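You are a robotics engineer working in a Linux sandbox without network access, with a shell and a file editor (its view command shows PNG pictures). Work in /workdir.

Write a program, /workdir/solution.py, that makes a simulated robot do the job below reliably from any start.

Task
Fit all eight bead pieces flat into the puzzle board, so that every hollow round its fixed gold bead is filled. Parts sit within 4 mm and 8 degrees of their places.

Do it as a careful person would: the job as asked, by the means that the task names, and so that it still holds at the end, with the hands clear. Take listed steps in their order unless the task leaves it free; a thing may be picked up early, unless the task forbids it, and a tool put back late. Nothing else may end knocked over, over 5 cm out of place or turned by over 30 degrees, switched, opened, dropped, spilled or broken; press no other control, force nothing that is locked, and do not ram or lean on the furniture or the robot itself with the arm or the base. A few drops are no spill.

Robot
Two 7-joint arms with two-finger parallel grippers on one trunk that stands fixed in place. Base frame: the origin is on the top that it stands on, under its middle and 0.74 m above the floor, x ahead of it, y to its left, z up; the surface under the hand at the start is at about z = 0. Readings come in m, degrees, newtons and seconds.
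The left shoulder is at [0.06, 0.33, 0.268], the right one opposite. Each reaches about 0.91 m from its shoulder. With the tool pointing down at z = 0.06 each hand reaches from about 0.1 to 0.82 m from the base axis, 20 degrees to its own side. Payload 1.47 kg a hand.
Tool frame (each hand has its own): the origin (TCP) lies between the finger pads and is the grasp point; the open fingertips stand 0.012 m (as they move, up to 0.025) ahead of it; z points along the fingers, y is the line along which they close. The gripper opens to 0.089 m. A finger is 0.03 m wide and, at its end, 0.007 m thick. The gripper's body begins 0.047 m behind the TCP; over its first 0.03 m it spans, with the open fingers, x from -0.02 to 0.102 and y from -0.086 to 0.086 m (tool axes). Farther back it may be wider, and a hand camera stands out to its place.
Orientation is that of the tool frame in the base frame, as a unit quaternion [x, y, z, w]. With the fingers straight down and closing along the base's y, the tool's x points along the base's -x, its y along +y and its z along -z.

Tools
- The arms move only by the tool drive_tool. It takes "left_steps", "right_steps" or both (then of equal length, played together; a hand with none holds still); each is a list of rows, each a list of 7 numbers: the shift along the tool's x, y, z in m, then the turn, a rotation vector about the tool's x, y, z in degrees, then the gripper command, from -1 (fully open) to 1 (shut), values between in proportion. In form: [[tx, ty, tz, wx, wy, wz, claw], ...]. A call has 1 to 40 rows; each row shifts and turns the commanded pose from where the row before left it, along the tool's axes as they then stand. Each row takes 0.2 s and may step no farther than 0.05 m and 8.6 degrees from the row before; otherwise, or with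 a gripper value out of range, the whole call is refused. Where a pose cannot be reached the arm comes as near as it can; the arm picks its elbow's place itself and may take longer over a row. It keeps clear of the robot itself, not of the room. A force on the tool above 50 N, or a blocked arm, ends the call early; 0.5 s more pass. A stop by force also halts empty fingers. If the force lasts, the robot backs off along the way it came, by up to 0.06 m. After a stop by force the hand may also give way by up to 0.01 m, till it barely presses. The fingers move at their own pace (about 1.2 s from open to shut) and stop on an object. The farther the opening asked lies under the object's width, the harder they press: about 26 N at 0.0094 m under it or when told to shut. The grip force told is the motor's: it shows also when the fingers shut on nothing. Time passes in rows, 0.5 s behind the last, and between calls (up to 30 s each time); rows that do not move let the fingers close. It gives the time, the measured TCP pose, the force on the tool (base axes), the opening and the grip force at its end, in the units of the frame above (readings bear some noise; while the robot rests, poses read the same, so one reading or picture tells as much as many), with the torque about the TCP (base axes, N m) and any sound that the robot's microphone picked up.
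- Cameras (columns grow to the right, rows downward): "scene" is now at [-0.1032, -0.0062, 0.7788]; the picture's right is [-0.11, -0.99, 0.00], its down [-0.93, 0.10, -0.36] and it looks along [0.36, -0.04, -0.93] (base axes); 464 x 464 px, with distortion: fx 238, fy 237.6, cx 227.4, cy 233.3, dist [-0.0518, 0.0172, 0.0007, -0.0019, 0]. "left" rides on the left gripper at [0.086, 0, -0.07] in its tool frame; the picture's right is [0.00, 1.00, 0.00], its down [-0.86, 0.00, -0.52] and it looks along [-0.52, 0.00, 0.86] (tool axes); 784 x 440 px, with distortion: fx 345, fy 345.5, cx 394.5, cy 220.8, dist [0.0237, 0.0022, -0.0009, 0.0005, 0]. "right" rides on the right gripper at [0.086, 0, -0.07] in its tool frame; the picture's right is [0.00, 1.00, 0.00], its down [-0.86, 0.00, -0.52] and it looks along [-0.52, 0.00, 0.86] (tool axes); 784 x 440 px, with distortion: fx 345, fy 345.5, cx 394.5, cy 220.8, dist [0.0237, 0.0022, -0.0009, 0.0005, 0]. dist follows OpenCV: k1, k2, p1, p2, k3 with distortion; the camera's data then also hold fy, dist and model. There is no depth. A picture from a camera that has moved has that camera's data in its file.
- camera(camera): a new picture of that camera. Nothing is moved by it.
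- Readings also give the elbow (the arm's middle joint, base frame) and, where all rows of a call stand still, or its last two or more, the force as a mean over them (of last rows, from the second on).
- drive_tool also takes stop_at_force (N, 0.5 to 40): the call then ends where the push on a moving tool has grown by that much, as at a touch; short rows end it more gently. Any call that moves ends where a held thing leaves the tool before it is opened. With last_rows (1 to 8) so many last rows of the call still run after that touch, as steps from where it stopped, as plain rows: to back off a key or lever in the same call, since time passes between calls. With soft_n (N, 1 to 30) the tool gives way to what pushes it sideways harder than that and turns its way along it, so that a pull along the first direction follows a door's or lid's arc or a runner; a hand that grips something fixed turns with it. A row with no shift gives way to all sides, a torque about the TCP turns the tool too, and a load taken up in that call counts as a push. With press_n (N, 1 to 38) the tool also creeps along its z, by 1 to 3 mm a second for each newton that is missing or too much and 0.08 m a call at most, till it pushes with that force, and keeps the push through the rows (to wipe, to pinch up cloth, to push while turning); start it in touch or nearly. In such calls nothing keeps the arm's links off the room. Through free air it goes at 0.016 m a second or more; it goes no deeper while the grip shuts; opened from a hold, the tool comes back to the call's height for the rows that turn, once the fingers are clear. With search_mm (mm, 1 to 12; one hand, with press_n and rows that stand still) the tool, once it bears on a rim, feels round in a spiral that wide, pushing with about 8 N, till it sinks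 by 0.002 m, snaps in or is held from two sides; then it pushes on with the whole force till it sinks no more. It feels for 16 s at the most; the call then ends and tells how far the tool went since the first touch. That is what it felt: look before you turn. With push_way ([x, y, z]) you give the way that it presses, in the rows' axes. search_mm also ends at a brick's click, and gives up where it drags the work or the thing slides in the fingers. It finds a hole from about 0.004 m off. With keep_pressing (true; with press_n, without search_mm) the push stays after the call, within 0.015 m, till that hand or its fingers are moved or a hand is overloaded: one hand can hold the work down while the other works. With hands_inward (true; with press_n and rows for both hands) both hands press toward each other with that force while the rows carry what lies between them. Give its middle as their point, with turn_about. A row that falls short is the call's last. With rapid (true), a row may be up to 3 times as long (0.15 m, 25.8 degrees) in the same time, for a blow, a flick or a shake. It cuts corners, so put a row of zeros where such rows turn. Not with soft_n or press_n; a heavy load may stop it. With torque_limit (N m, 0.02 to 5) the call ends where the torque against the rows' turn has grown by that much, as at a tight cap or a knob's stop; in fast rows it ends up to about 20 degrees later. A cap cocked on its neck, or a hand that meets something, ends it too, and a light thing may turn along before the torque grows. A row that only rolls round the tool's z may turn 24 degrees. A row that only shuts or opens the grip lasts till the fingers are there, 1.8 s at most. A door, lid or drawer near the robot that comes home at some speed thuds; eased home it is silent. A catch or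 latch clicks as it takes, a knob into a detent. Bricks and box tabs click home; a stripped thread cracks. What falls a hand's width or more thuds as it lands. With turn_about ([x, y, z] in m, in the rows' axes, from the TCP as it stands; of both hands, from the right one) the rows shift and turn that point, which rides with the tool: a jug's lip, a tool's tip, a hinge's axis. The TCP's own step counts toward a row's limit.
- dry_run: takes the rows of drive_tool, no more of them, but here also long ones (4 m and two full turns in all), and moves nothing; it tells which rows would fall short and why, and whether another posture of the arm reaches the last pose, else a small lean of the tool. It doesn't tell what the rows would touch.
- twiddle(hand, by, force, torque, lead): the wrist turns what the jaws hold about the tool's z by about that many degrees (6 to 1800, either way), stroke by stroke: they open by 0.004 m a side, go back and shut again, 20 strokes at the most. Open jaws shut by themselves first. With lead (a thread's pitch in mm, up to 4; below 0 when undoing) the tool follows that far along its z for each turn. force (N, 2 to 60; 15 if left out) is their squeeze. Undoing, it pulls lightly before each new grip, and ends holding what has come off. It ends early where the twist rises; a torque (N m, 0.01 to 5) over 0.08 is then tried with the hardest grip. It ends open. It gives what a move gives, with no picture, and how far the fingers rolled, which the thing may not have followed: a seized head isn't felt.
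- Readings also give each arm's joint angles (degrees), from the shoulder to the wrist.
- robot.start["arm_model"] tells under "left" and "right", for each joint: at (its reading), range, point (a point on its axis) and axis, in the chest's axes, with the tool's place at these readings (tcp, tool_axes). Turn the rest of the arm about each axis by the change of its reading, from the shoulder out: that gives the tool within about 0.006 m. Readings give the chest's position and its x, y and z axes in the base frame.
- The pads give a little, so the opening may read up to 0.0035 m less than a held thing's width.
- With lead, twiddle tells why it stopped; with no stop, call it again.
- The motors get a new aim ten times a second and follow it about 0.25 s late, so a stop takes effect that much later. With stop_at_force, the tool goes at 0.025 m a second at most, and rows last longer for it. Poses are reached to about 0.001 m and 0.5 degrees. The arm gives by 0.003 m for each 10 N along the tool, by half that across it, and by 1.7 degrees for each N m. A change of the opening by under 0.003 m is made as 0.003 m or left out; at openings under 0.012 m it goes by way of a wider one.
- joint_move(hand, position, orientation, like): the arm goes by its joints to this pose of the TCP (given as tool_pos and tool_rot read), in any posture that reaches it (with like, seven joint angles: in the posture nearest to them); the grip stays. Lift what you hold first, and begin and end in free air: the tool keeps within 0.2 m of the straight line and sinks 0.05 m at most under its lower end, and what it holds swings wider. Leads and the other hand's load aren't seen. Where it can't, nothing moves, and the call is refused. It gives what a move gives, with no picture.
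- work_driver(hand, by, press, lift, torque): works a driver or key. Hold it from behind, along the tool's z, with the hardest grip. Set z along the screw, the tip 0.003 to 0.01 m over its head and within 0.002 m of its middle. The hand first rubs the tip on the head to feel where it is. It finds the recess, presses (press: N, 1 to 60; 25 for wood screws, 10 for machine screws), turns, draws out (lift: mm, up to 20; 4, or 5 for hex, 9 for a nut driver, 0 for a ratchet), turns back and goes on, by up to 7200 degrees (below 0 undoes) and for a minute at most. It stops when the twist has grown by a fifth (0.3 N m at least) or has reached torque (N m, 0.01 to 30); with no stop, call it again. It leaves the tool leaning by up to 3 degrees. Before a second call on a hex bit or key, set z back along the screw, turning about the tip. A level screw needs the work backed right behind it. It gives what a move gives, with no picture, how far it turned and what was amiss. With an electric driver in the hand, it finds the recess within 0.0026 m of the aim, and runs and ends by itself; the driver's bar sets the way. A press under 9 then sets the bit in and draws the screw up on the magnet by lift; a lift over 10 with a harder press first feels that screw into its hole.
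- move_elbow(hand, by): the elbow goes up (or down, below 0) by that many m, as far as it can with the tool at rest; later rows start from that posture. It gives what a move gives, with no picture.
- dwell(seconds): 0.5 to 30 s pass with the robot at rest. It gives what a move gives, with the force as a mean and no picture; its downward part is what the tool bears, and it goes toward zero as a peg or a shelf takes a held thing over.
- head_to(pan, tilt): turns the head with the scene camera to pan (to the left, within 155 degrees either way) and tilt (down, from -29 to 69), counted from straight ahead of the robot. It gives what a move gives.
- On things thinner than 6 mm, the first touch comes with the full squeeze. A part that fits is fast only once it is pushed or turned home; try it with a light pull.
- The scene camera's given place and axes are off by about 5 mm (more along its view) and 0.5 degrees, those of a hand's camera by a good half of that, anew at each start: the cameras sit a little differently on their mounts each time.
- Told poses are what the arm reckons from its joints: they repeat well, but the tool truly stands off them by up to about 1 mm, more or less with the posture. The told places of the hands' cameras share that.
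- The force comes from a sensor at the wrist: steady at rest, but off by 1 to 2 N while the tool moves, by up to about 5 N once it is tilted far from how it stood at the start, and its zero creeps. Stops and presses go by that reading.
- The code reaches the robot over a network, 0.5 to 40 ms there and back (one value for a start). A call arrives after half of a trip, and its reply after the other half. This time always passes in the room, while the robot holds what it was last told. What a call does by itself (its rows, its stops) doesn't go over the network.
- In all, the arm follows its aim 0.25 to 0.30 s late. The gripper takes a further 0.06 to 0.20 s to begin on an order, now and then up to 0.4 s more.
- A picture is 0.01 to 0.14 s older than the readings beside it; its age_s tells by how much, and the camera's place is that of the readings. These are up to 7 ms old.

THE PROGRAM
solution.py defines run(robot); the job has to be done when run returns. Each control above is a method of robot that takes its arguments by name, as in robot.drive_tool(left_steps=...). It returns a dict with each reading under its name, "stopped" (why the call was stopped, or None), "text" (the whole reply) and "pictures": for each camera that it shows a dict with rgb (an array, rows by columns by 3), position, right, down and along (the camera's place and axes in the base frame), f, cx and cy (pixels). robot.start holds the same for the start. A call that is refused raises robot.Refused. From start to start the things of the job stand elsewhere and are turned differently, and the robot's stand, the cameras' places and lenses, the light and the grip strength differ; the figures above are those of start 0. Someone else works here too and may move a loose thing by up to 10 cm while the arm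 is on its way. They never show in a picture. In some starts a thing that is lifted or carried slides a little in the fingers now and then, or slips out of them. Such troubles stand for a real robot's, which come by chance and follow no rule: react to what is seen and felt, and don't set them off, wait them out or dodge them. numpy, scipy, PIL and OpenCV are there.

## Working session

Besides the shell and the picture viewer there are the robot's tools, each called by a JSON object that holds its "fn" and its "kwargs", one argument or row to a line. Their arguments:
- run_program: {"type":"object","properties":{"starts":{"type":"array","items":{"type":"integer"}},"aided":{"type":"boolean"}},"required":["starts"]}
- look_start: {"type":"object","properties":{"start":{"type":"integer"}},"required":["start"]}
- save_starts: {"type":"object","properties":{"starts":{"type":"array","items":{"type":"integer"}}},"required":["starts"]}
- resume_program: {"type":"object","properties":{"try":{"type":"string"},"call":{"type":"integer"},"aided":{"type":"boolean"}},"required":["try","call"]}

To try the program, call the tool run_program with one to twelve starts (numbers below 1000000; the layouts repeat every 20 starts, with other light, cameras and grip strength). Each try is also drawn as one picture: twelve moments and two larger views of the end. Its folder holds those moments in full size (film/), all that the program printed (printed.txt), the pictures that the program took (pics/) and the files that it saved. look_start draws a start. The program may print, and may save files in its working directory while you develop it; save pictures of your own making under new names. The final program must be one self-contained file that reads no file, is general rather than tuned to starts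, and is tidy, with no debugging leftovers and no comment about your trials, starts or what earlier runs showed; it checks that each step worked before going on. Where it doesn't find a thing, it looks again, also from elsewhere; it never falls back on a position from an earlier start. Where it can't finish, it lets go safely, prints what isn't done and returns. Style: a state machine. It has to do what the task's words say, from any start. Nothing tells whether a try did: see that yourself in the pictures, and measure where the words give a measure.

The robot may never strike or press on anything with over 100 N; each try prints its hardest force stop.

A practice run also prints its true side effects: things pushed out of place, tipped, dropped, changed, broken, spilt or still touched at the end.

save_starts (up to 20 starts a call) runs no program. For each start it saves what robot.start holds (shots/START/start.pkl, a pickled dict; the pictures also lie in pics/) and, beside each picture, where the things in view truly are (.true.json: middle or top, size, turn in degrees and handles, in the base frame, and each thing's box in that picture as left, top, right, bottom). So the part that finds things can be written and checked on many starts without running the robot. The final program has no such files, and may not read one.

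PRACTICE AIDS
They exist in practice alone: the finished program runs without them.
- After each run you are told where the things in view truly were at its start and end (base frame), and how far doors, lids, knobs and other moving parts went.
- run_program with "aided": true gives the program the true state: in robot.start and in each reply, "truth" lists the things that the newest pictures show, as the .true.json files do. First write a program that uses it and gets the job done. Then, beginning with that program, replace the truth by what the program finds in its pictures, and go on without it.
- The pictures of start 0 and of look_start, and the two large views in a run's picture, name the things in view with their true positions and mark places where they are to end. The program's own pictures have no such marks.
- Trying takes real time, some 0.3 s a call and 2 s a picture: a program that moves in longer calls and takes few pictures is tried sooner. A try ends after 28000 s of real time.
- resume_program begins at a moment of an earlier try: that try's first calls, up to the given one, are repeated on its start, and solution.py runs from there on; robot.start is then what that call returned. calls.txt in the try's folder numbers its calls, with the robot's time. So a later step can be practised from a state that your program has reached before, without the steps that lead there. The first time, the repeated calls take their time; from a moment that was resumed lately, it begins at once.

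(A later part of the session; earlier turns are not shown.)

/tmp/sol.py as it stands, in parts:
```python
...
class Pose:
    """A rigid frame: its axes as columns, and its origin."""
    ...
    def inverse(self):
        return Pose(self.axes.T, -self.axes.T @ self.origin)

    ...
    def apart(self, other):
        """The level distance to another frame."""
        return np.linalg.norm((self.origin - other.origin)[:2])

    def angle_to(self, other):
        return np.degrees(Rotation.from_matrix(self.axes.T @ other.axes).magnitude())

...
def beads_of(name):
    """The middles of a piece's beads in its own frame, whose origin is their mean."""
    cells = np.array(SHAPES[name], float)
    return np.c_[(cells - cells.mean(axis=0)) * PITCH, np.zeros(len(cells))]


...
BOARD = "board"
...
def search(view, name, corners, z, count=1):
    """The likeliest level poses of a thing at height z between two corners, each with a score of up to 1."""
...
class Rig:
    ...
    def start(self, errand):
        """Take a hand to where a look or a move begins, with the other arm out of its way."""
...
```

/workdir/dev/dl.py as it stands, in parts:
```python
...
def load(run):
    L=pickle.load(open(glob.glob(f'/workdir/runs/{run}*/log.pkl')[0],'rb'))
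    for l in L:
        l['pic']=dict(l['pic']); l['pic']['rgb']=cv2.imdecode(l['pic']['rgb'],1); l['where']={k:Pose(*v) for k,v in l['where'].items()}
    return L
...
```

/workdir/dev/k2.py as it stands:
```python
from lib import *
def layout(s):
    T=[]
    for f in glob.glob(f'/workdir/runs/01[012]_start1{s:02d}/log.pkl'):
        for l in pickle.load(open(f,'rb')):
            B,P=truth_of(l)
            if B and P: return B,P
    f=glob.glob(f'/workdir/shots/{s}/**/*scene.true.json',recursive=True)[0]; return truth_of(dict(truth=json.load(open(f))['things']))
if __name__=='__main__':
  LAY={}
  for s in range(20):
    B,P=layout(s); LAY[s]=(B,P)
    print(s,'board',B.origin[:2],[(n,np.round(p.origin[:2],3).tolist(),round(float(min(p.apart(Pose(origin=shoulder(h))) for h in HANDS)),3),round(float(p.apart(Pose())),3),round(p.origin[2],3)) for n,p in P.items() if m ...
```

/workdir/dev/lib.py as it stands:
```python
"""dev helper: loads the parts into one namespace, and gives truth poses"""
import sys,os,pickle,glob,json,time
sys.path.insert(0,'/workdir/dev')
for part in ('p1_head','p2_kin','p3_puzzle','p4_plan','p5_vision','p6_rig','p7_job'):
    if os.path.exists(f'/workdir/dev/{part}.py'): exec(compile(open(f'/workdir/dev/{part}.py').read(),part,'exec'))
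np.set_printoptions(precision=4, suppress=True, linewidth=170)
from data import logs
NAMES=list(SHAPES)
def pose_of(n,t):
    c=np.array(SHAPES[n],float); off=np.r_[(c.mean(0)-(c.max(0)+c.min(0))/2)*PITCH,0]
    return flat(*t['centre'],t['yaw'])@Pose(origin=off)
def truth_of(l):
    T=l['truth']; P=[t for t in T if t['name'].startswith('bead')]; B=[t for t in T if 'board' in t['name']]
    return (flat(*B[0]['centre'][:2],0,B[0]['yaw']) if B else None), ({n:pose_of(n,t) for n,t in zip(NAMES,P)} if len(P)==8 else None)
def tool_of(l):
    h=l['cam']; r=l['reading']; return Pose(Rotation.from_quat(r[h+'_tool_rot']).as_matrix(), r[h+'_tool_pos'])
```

View /workdir/viz/a.png

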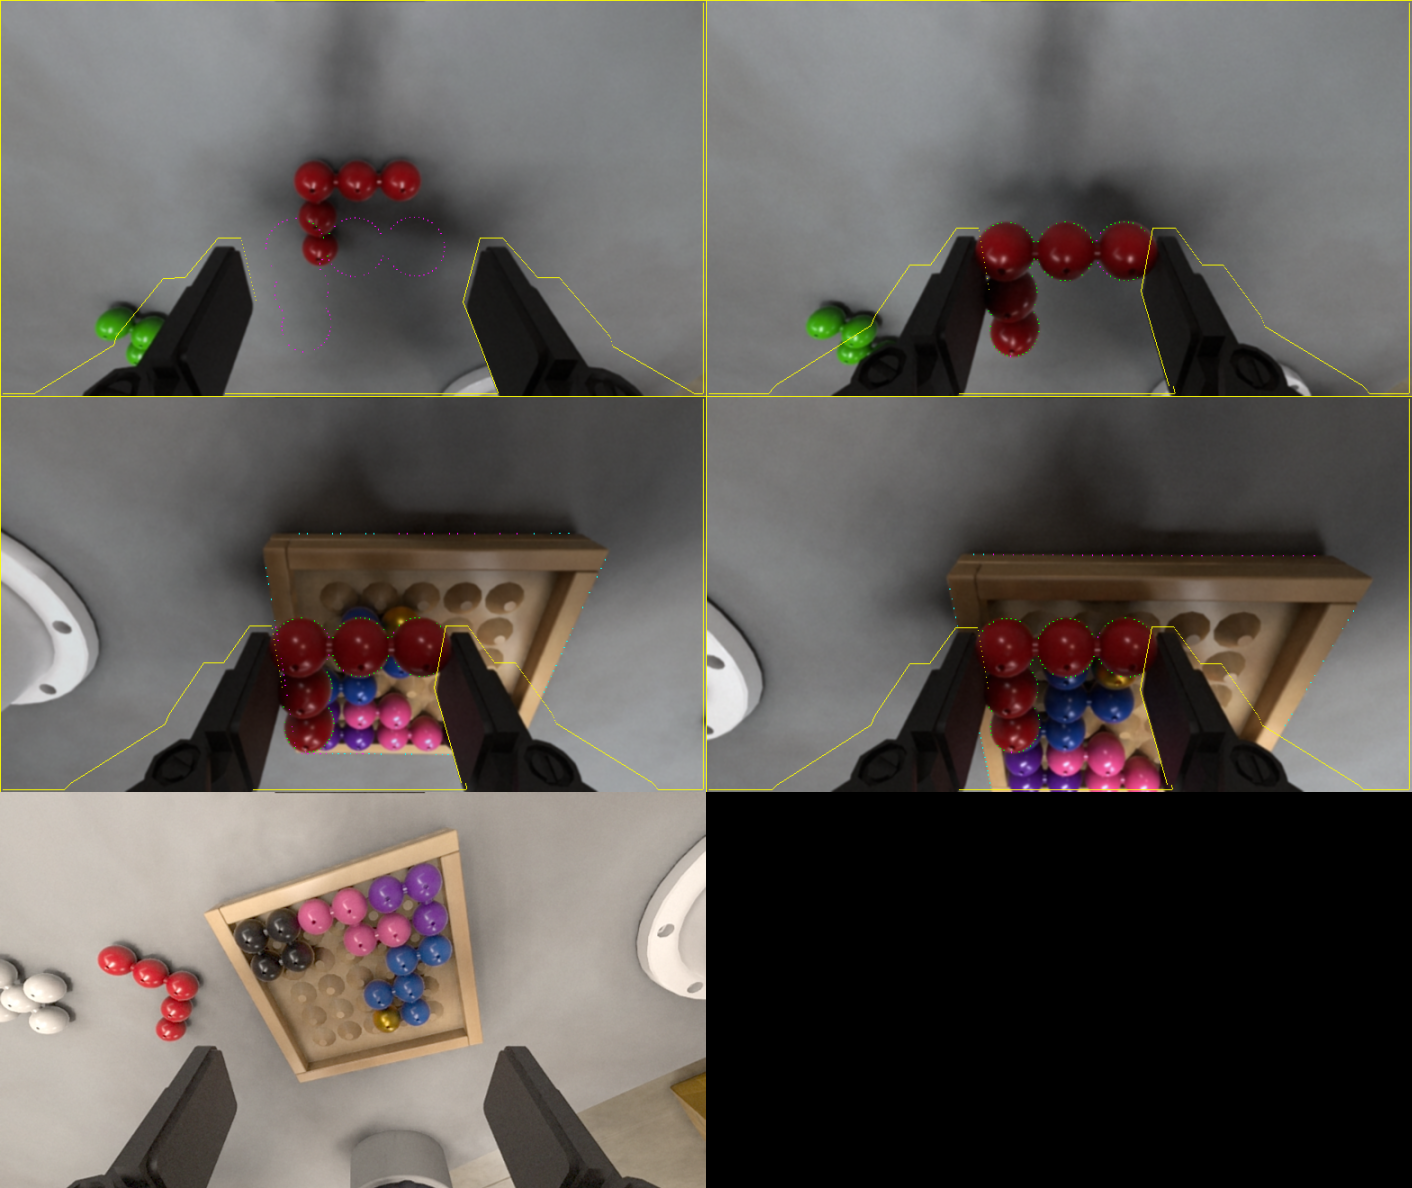

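{"fn": "run_program", "kwargs": {
  "starts": [201,204,206,209,215,216,217,219]
}}

```text
start 201: the program ran to its end; ended at 267 s after 212 calls; force stops 0; side effects: none; picture: runs/015_start201/film.png
truly, at the start (base frame, m): puzzle board middle [0.226, -0.022, 0.015], turned -125.0 degrees; bead puzzle piece middle [0.393, 0.132, 0.01], turned 26.0 degrees; bead puzzle piece middle [0.378, -0.2, 0.01], turned -21.0 degrees; bead puzzle piece middle [0.441, 0.336, 0.01], turned -100.0 degrees; bead puzzle piece middle [0.477, -0.008, 0.01], turned 73.0 degrees; bead puzzle piece middle [0.259, -0.19, 0.01], turned -2.0 degrees; bead puzzle piece middle [0.219, 0.173, 0.01], turned -73.0 degrees; bead puzzle piece middle [0.311, 0.259, 0.01], turned -159.0 degrees; bead puzzle piece middle [0.542, -0.205, 0.01], turned -176.0 degrees
truly, at the end (base frame, m): puzzle board middle [0.226, -0.022, 0.015], turned -125.0 degrees; bead puzzle piece middle [0.269, -0.015, 0.02], turned -125.0 degrees; bead puzzle piece middle [0.242, -0.071, 0.02], turned -125.0 degrees; bead puzzle piece middle [0.253, -0.003, 0.02], turned -126.0 degrees; bead puzzle piece middle [0.217, -0.053, 0.02], turned -126.0 degrees; bead puzzle piece middle [0.212, -0.024, 0.02], turned 53.0 degrees; bead puzzle piece middle [0.216, 0.036, 0.02], turned -126.0 degrees; bead puzzle piece middle [0.199, 0.011, 0.02], turned -126.0 degrees; bead puzzle piece middle [0.169, -0.031, 0.02], turned -125.0 degrees
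    0s #0 SURVEY missing []
    5s #1 CALIBRATE l board p-90 (0,) [ 0.8 -1.7 -4.3]
   16s #4 INSPECT l board p-90 (0,) (0.2264 -0.0206 0.0000 y54.3 t0.0) seated 0  
   18s #5 CALIBRATE r black p-90 w40 f0.0  [ 3.8 -1.2 -2.8]
   33s #8 APPROACH r black p-90 w40 f0.0  pi ca in ch ok
    REFUSED joint_move it found no way there; nothing moved
   60s #14 APPROACH l blue p-90 w41 f0.5  pi ca in ch ok
   92s #21 APPROACH r purple p-90 w41 f0.5  pi ca in ch ok
  122s #27 APPROACH r pink p-90 w40 f0.5  pi ca in ch ok
  147s #33 APPROACH r red p-90 w61 f0.5  pi ca in ch ok
  175s #39 APPROACH r orange p-90 w20 f0.0  pi ca in ch ok
  199s #45 APPROACH r green p-90 w41 f0.5  pi ca in ch ok
  227s #52 APPROACH l white p-90 w49 f1.0  pi ca in ch ok
  256s #58 INSPECT l board p-90 (-30,) (0.2272 -0.0203 0.0000 y54.3 t0.0) seated 8  
Done: all eight pieces are seated in the board.
  261s #59 FINISH end 266s ext 0.507

start 204: the program ran to its end; ended at 245 s after 204 calls; force stops 0; side effects: none; picture: runs/015_start204/film.png
truly, at the start (base frame, m): puzzle board middle [0.537, 0.049, 0.015], turned 109.0 degrees; bead puzzle piece middle [0.315, 0.02, 0.01], turned 28.0 degrees; bead puzzle piece middle [0.464, -0.174, 0.01], turned 77.0 degrees; bead puzzle piece middle [0.32, 0.235, 0.01], turned -174.0 degrees; bead puzzle piece middle [0.371, -0.195, 0.01], turned -151.0 degrees; bead puzzle piece middle [0.259, -0.096, 0.01], turned 38.0 degrees; bead puzzle piece middle [0.59, 0.269, 0.01], turned 109.0 degrees; bead puzzle piece middle [0.315, 0.14, 0.01], turned 9.0 degrees; bead puzzle piece middle [0.558, -0.236, 0.01], turned -20.0 degrees
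truly, at the end (base frame, m): puzzle board middle [0.537, 0.049, 0.015], turned 109.0 degrees; bead puzzle piece middle [0.518, 0.01, 0.02], turned 110.0 degrees; bead puzzle piece middle [0.488, 0.064, 0.02], turned 109.0 degrees; bead puzzle piece middle [0.537, 0.016, 0.02], turned 110.0 degrees; bead puzzle piece middle [0.517, 0.075, 0.02], turned 109.0 degrees; bead puzzle piece middle [0.544, 0.062, 0.02], turned 19.0 degrees; bead puzzle piece middle [0.589, 0.023, 0.02], turned 109.0 degrees; bead puzzle piece middle [0.579, 0.053, 0.02], turned -71.0 degrees; bead puzzle piece middle [0.563, 0.101, 0.02], turned 109.0 degrees
    0s #0 SURVEY missing []
    6s #1 CALIBRATE l board p-90 (0,) [-0.1  1.4 -2.1]
   18s #4 INSPECT l board p-90 (0,) (0.5380 0.0497 0.0000 y18.1 t0.0) seated 0  
   20s #5 CALIBRATE r black p-90 w40 f0.0  [ 4.1  1.9 -6.6]
   36s #8 APPROACH r black p-90 w40 f0.0  pi ca in ch ok
   63s #15 APPROACH r blue p-90 w40 f0.5  pi ca in ch ok
   88s #21 APPROACH l purple p-90 w41 f0.5  pi ca in ch ok
  114s #27 APPROACH l pink p-90 w40 f0.5  pi ca in ch ok
  138s #33 APPROACH l red p-90 w61 f0.5  pi ca in ch ok
  162s #39 APPROACH l orange p-90 w20 f0.0  pi ca in ch ok
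  186s #45 APPROACH l green p-90 w41 f0.5  pi ca in ch ok
  212s #51 APPROACH l white p-90 w49 f1.0  pi ca in ch ok
  237s #57 INSPECT l board p-90 (-30,) (0.5378 0.0486 0.0000 y18.2 t0.0) seated 8  
Done: all eight pieces are seated in the board.
  241s #58 FINISH end 245s ext 0.509

start 206: the program ran to its end; ended at 245 s after 201 calls; force stops 0; side effects: none; picture: runs/015_start206/film.png
truly, at the start (base frame, m): puzzle board middle [0.468, 0.096, 0.015], turned -149.0 degrees; bead puzzle piece middle [0.188, -0.168, 0.01], turned 159.0 degrees; bead puzzle piece middle [0.164, 0.157, 0.01], turned 117.0 degrees; bead puzzle piece middle [0.287, -0.129, 0.01], turned 157.0 degrees; bead puzzle piece middle [0.307, 0.053, 0.01], turned 80.0 degrees; bead puzzle piece middle [0.269, 0.147, 0.01], turned 57.0 degrees; bead puzzle piece middle [0.404, -0.175, 0.01], turned -55.0 degrees; bead puzzle piece middle [0.491, -0.053, 0.01], turned -25.0 degrees; bead puzzle piece middle [0.195, 0.011, 0.01], turned 84.0 degrees
truly, at the end (base frame, m): puzzle board middle [0.468, 0.096, 0.015], turned -149.0 degrees; bead puzzle piece middle [0.511, 0.085, 0.02], turned -149.0 degrees; bead puzzle piece middle [0.463, 0.045, 0.02], turned -148.0 degrees; bead puzzle piece middle [0.5, 0.103, 0.02], turned -148.0 degrees; bead puzzle piece middle [0.447, 0.071, 0.02], turned -149.0 degrees; bead puzzle piece middle [0.454, 0.099, 0.02], turned 121.0 degrees; bead puzzle piece middle [0.482, 0.152, 0.02], turned -149.0 degrees; bead puzzle piece middle [0.456, 0.137, 0.02], turned -149.0 degrees; bead puzzle piece middle [0.411, 0.11, 0.02], turned 30.0 degrees
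    0s #0 SURVEY missing []
    5s #1 CALIBRATE l board p-90 (0,) [-1.4  0.1 -2.6]
   16s #4 INSPECT l board p-90 (0,) (0.4683 0.0959 0.0000 y31.1 t0.0) seated 0  
   19s #5 APPROACH l black p-90 w41 f0.0  pi ca in ch ok
   42s #11 APPROACH l blue p-90 w41 f0.5  pi ca in ch ok
   67s #17 APPROACH l purple p-90 w41 f0.5  pi ca in ch ok
   92s #23 APPROACH l pink p-90 w40 f0.5  pi ca in ch ok
  118s #29 APPROACH l red p-90 w61 f0.5  pi ca in ch ok
  146s #35 CALIBRATE r orange p-90 w20 f0.0  [-0.7  2.4 -2.3]
  162s #38 APPROACH r orange p-90 w20 f0.0  pi ca in ch ok
  188s #44 APPROACH r green p-90 w40 f0.5  pi ca in ch ok
  213s #50 APPROACH r white p-90 w49 f1.0  pi ca in ch ok
  238s #56 INSPECT r board p-90 (0,) (0.4688 0.0955 0.0000 y31.1 t0.0) seated 8  
Done: all eight pieces are seated in the board.
  242s #57 FINISH end 245s ext 0.509

start 209: the program ran to its end; ended at 249 s after 204 calls; force stops 0; side effects: none; picture: runs/015_start209/film.png
truly, at the start (base frame, m): puzzle board middle [0.246, 0.006, 0.015], turned -16.0 degrees; bead puzzle piece middle [0.395, -0.171, 0.01], turned -172.0 degrees; bead puzzle piece middle [0.258, 0.203, 0.01], turned 77.0 degrees; bead puzzle piece middle [0.178, -0.155, 0.01], turned 171.0 degrees; bead puzzle piece middle [0.408, -0.059, 0.01], turned 156.0 degrees; bead puzzle piece middle [0.436, 0.162, 0.01], turned -50.0 degrees; bead puzzle piece middle [0.497, 0.067, 0.01], turned -81.0 degrees; bead puzzle piece middle [0.31, -0.156, 0.01], turned -48.0 degrees; bead puzzle piece middle [0.322, 0.302, 0.01], turned -49.0 degrees
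truly, at the end (base frame, m): puzzle board middle [0.247, 0.006, 0.015], turned -17.0 degrees; bead puzzle piece middle [0.226, 0.044, 0.02], turned -16.0 degrees; bead puzzle piece middle [0.288, 0.037, 0.02], turned -16.0 degrees; bead puzzle piece middle [0.22, 0.024, 0.02], turned -16.0 degrees; bead puzzle piece middle [0.279, 0.007, 0.02], turned -17.0 degrees; bead puzzle piece middle [0.253, -0.008, 0.02], turned 73.0 degrees; bead puzzle piece middle [0.196, -0.022, 0.02], turned -16.0 degrees; bead puzzle piece middle [0.225, -0.031, 0.02], turned -16.0 degrees; bead puzzle piece middle [0.274, -0.045, 0.02], turned 75.0 degrees
    0s #0 SURVEY missing []
    5s #1 CALIBRATE l board p-90 (0,) [ 4.   1.3 -2.2]
   16s #4 INSPECT l board p-90 (0,) (0.2463 0.0063 0.0000 y73.6 t0.0) seated 0  
   19s #5 APPROACH l black p-90 w40 f0.0  pi ca in ch ok
   47s #12 APPROACH l blue p-90 w61 f0.5  pi ca in ch ok
   77s #19 APPROACH l purple p-90 w41 f0.5  pi ca in ch ok
  103s #25 APPROACH l pink p-90 w40 f0.5  pi ca in ch ok
  126s #31 APPROACH l red p-90 w61 f0.5  pi ca in ch ok
  152s #37 CALIBRATE r orange p-90 w20 f0.0  [-0.5  0.7 -0.7]
  166s #40 APPROACH r orange p-90 w20 f0.0  pi ca in ch ok
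  189s #46 APPROACH r green p-90 w41 f0.5  pi ca in ch ok
  215s #52 APPROACH r white p-90 w49 f1.0  pi ca in ch ok
  241s #58 INSPECT r board p-90 (0,) (0.2464 0.0061 0.0000 y73.4 t0.0) seated 8  
Done: all eight pieces are seated in the board.
  246s #59 FINISH end 250s ext 0.507

start 215: the program ran to its end; ended at 274 s after 206 calls; force stops 0; side effects: none; picture: runs/015_start215/film.png
truly, at the start (base frame, m): puzzle board middle [0.451, 0.214, 0.015], turned 88.0 degrees; bead puzzle piece middle [0.305, -0.068, 0.01], turned -131.0 degrees; bead puzzle piece middle [0.522, 0.055, 0.01], turned -120.0 degrees; bead puzzle piece middle [0.551, -0.133, 0.01], turned 171.0 degrees; bead puzzle piece middle [0.276, 0.166, 0.01], turned 161.0 degrees; bead puzzle piece middle [0.222, 0.265, 0.01], turned -110.0 degrees; bead puzzle piece middle [0.334, -0.266, 0.01], turned -114.0 degrees; bead puzzle piece middle [0.428, -0.061, 0.01], turned 26.0 degrees; bead puzzle piece middle [0.201, -0.016, 0.01], turned -166.0 degrees; stock jar middle [0.698, -0.35, 0.055], turned 130.0 degrees
truly, at the end (base frame, m): puzzle board middle [0.451, 0.212, 0.015], turned 89.0 degrees; bead puzzle piece middle [0.42, 0.182, 0.02], turned 89.0 degrees; bead puzzle piece middle [0.412, 0.244, 0.02], turned 88.0 degrees; bead puzzle piece middle [0.44, 0.182, 0.02], turned 89.0 degrees; bead puzzle piece middle [0.442, 0.244, 0.02], turned 88.0 degrees; bead puzzle piece middle [0.463, 0.223, 0.02], turned -1.0 degrees; bead puzzle piece middle [0.491, 0.171, 0.02], turned 89.0 degrees; bead puzzle piece middle [0.493, 0.201, 0.02], turned -91.0 degrees; bead puzzle piece middle [0.494, 0.253, 0.02], turned -1.0 degrees
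    0s #0 SURVEY missing []
    6s #1 CALIBRATE l board p-90 (0,) [ 3.9 -2.9 -2.1]
   17s #4 INSPECT l board p-90 (0,) (0.4518 0.2131 0.0000 y87.8 t0.0) seated 0  
   19s #5 APPROACH l black p-90 w40 f0.0  pi ca in ch ok
   49s #11 APPROACH l blue p-90 w40 f0.5  pi ca in ch ok
   75s #17 APPROACH l purple p-90 w41 f0.5  pi ca in ch ok
  104s #24 APPROACH l pink p-90 w40 f0.5  pi ca in ch ok
  133s #30 APPROACH l red p-90 w61 f0.5  pi ca in ch ok
  159s #36 APPROACH l orange p-90 w20 f0.0  pi ca in ch ok
  188s #42 APPROACH l green p-90 w40 f0.5  pi ca in ch ok
  214s #48 CALIBRATE r white p-30 w49 f1.0  [-4.2  1.2 -2.6]
  234s #51 APPROACH r white p-30 w49 f1.0  pi ca in ch ok
  260s #57 INSPECT r board p-30 (0,) (0.4518 0.2103 0.0000 y88.3 t0.0) seated 8  
Done: all eight pieces are seated in the board.
  265s #58 FINISH end 274s ext 0.509

start 216: the program ran to its end; ended at 250 s after 204 calls; force stops 0; side effects: none; picture: runs/015_start216/film.png
truly, at the start (base frame, m): puzzle board middle [0.399, 0.099, 0.015], turned 75.0 degrees; bead puzzle piece middle [0.431, -0.217, 0.01], turned 84.0 degrees; bead puzzle piece middle [0.544, 0.284, 0.01], turned 99.0 degrees; bead puzzle piece middle [0.116, -0.211, 0.01], turned 170.0 degrees; bead puzzle piece middle [0.157, 0.002, 0.01], turned -155.0 degrees; bead puzzle piece middle [0.169, 0.212, 0.01], turned -160.0 degrees; bead puzzle piece middle [0.341, -0.045, 0.01], turned 24.0 degrees; bead puzzle piece middle [0.183, -0.114, 0.01], turned 51.0 degrees; bead puzzle piece middle [0.261, 0.11, 0.01], turned 129.0 degrees; stock box middle [0.695, 0.536, 0.075], turned -92.0 degrees; stock box middle [0.695, 0.54, 0.025], turned -85.0 degrees; stock jar middle [0.698, -0.4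, 0.055], turned 130.0 degrees
truly, at the end (base frame, m): puzzle board middle [0.399, 0.099, 0.015], turned 75.0 degrees; bead puzzle piece middle [0.361, 0.077, 0.02], turned 75.0 degrees; bead puzzle piece middle [0.368, 0.139, 0.02], turned 76.0 degrees; bead puzzle piece middle [0.382, 0.073, 0.02], turned 76.0 degrees; bead puzzle piece middle [0.397, 0.132, 0.02], turned 76.0 degrees; bead puzzle piece middle [0.412, 0.107, 0.02], turned -105.0 degrees; bead puzzle piece middle [0.429, 0.05, 0.02], turned 75.0 degrees; bead puzzle piece middle [0.437, 0.079, 0.02], turned -105.0 degrees; bead puzzle piece middle [0.45, 0.129, 0.02], turned 165.0 degrees
    0s #0 SURVEY missing []
    7s #1 CALIBRATE l board p-90 (0,) [ 2.5 -0.2 -2.4]
   20s #4 INSPECT l board p-90 (0,) (0.3998 0.0990 0.0000 y74.7 t0.0) seated 0  
   22s #5 APPROACH l black p-90 w40 f0.0  pi ca in ch ok
   46s #11 APPROACH l blue p-60 w34 f1.0  pi ca in ch ok
   74s #17 APPROACH l purple p-60 w41 f0.5  pi ca in ch ok
   97s #23 APPROACH l pink p-60 w40 f0.5  pi ca in ch ok
  124s #29 APPROACH l red p-60 w61 f0.5  pi ca in ch ok
  147s #35 APPROACH l orange p-60 w20 f0.0  pi ca in ch ok
  170s #41 APPROACH l green p-60 w40 f0.5  pi ca in ch ok
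  197s #47 CALIBRATE r white p-60 w49 f1.0  [ 1.2 -3.4 -2.2]
  213s #50 APPROACH r white p-60 w49 f1.0  pi ca in ch ok
  239s #56 INSPECT r board p-60 (0,) (0.4006 0.0993 0.0000 y74.9 t0.0) seated 8  
Done: all eight pieces are seated in the board.
  243s #57 FINISH end 250s ext 0.510

start 217: the program ran to its end; ended at 260 s after 204 calls; force stops 0; side effects: none; picture: runs/015_start217/film.png
truly, at the start (base frame, m): puzzle board middle [0.303, -0.044, 0.015], turned -80.0 degrees; bead puzzle piece middle [0.333, 0.133, 0.01], turned 114.0 degrees; bead puzzle piece middle [0.15, 0.019, 0.01], turned -1.0 degrees; bead puzzle piece middle [0.336, -0.354, 0.01], turned 86.0 degrees; bead puzzle piece middle [0.215, 0.278, 0.01], turned -75.0 degrees; bead puzzle piece middle [0.235, 0.174, 0.01], turned -6.0 degrees; bead puzzle piece middle [0.236, -0.277, 0.01], turned -91.0 degrees; bead puzzle piece middle [0.45, -0.123, 0.01], turned 92.0 degrees; bead puzzle piece middle [0.483, 0.265, 0.01], turned -25.0 degrees
truly, at the end (base frame, m): puzzle board middle [0.303, -0.045, 0.015], turned -80.0 degrees; bead puzzle piece middle [0.329, -0.009, 0.02], turned -80.0 degrees; bead puzzle piece middle [0.349, -0.068, 0.02], turned -80.0 degrees; bead puzzle piece middle [0.309, -0.012, 0.02], turned -81.0 degrees; bead puzzle piece middle [0.319, -0.073, 0.02], turned -80.0 degrees; bead puzzle piece middle [0.295, -0.057, 0.02], turned 100.0 degrees; bead puzzle piece middle [0.257, -0.011, 0.02], turned -81.0 degrees; bead puzzle piece middle [0.261, -0.041, 0.02], turned 99.0 degrees; bead puzzle piece middle [0.27, -0.092, 0.02], turned -81.0 degrees
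    0s #0 SURVEY missing []
    5s #1 CALIBRATE l board p-90 (0,) [ 1.3  0.4 -2.8]
   16s #4 INSPECT l board p-90 (0,) (0.3028 -0.0449 0.0000 y9.6 t0.0) seated 0  
   19s #5 APPROACH l black p-90 w40 f0.0  pi ca in ch ok
   45s #11 CALIBRATE r blue p-90 w61 f0.5  [ 2.2 -0.4 -0.7]
   59s #14 APPROACH r blue p-90 w61 f0.5  pi ca in ch ok
   89s #20 APPROACH l purple p-30 w41 f0.5  pi ca in ch ok
  120s #26 APPROACH l pink p-30 w40 f0.5  pi ca in ch ok
  145s #32 APPROACH l red p-30 w61 f0.5  pi ca in ch ok
  173s #38 APPROACH l orange p-30 w40 f0.5  pi ca in ch ok
  198s #44 APPROACH r green p-30 w41 f0.5  pi ca in ch ok
  226s #50 APPROACH r white p-30 w49 f1.0  pi ca in ch ok
  250s #56 INSPECT r board p-30 (0,) (0.3029 -0.0460 0.0000 y9.6 t0.0) seated 8  
Done: all eight pieces are seated in the board.
  254s #57 FINISH end 260s ext 0.510

start 219: the program ran to its end; ended at 232 s after 200 calls; force stops 0; side effects: none; picture: runs/015_start219/film.png
truly, at the start (base frame, m): puzzle board middle [0.36, -0.009, 0.015], turned 93.0 degrees; bead puzzle piece middle [0.431, 0.144, 0.01], turned 54.0 degrees; bead puzzle piece middle [0.547, -0.279, 0.01], turned -146.0 degrees; bead puzzle piece middle [0.461, 0.379, 0.01], turned 33.0 degrees; bead puzzle piece middle [0.197, 0.043, 0.01], turned 162.0 degrees; bead puzzle piece middle [0.393, -0.19, 0.01], turned 125.0 degrees; bead puzzle piece middle [0.321, 0.215, 0.01], turned 32.0 degrees; bead puzzle piece middle [0.171, 0.131, 0.01], turned 10.0 degrees; bead puzzle piece middle [0.533, -0.018, 0.01], turned 66.0 degrees
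truly, at the end (base frame, m): puzzle board middle [0.36, -0.009, 0.015], turned 93.0 degrees; bead puzzle piece middle [0.332, -0.042, 0.02], turned 94.0 degrees; bead puzzle piece middle [0.317, 0.019, 0.02], turned 94.0 degrees; bead puzzle piece middle [0.352, -0.041, 0.02], turned 92.0 degrees; bead puzzle piece middle [0.347, 0.021, 0.02], turned 94.0 degrees; bead puzzle piece middle [0.37, 0.002, 0.02], turned -177.0 degrees; bead puzzle piece middle [0.403, -0.047, 0.02], turned 93.0 degrees; bead puzzle piece middle [0.402, -0.017, 0.02], turned -87.0 degrees; bead puzzle piece middle [0.399, 0.034, 0.02], turned 93.0 degrees
    0s #0 SURVEY missing []
    5s #1 CALIBRATE l board p-90 (0,) [-1.1  2.5 -6.7]
   15s #4 INSPECT l board p-90 (0,) (0.3598 -0.0081 0.0000 y3.0 t0.0) seated 0  
   17s #5 APPROACH l black p-90 w40 f0.0  pi ca in ch ok
   41s #11 APPROACH l blue p-90 w40 f0.5  pi ca in ch ok
   66s #17 APPROACH l purple p-90 w41 f0.5  pi ca in ch ok
   91s #23 CALIBRATE r pink p-90 w40 f0.5  [-0.1 -0.6 -3.2]
  105s #26 APPROACH r pink p-90 w40 f0.5  pi ca in ch ok
  127s #32 APPROACH r red p-90 w61 f0.5  pi ca in ch ok
  151s #38 APPROACH r orange p-90 w20 f0.0  pi ca in ch ok
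  176s #44 APPROACH r green p-90 w40 f0.5  pi ca in ch ok
  200s #50 APPROACH r white p-90 w49 f1.0  pi ca in ch ok
  223s #56 INSPECT r board p-90 (0,) (0.3611 -0.0091 0.0000 y3.1 t0.0) seated 8  
Done: all eight pieces are seated in the board.
  228s #57 FINISH end 232s ext 0.508
```

```bash
cd /workdir/dev; cat > c1.py <<'E'
from k2 import *
import re
for f in sorted(sum((glob.glob(f'/workdir/runs/{p}_start*/log.pkl') for p in sys.argv[1:]),[])):
    s=int(re.search(r'start(\d+)',f).group(1)); B,P=layout(s%20); L=pickle.load(open(f,'rb')); out=[]; seen=set(); slides=[]
    for k,l in enumerate(L):
        n=l['name']
        if l['tag']=='PICK' and n not in seen:
            seen.add(n); d=Pose(*l['where'][n]).apart(P[n])
            if d>0.003: out.append((n,round(d*1e3)))
        if l['tag'] in('CARRY','INSERT') and L[k-1]['tag'] in('CARRY',) and L[k-1]['name']==n:
            a,b=Pose(*L[k-1]['move'][:2]),Pose(*l['move'][:2]); d=np.linalg.norm(a.inverse()@beads_of(n)-b.inverse()@beads_of(n),axis=1).max()
            if d>0.0025: slides.append((k-1,n,round(d*1e3,1),round(a.angle_to(b),1)))
    Bs=[Pose(*l['where'][BOARD]) for l in L if BOARD in l['where'] and l['gold']]
    print(s,'moved',out,'board %.1f'%(1e3*max(b.apart(B) for b in Bs)),'slides',slides)
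E
python c1.py 011 012 014 015
```

```text
108 moved [] board 6.6 slides []
118 moved [] board 2.0 slides []
100 moved [] board 1.9 slides []
102 moved [] board 3.3 slides []
103 moved [] board 7.0 slides []
105 moved [] board 2.0 slides []
107 moved [] board 2.4 slides []
110 moved [] board 2.3 slides []
111 moved [] board 1.5 slides []
112 moved [] board 3.0 slides []
113 moved [] board 2.4 slides []
114 moved [] board 2.9 slides []
200 moved [] board 2.4 slides [(37, 'pink', np.float64(2.6), np.float64(2.1))]
202 moved [] board 2.3 slides [(59, 'green', np.float64(3.0), np.float64(2.1))]
210 moved [] board 2.1 slides []
212 moved [] board 2.2 slides []
213 moved [] board 2.7 slides []
214 moved [] board 3.1 slides []
201 moved [] board 2.1 slides []
204 moved [] board 2.5 slides []
206 moved [] board 1.7 slides []
209 moved [] board 2.0 slides []
215 moved [] board 4.4 slides []
216 moved [] board 2.2 slides []
217 moved [] board 3.7 slides []
219 moved [] board 1.9 slides []
```

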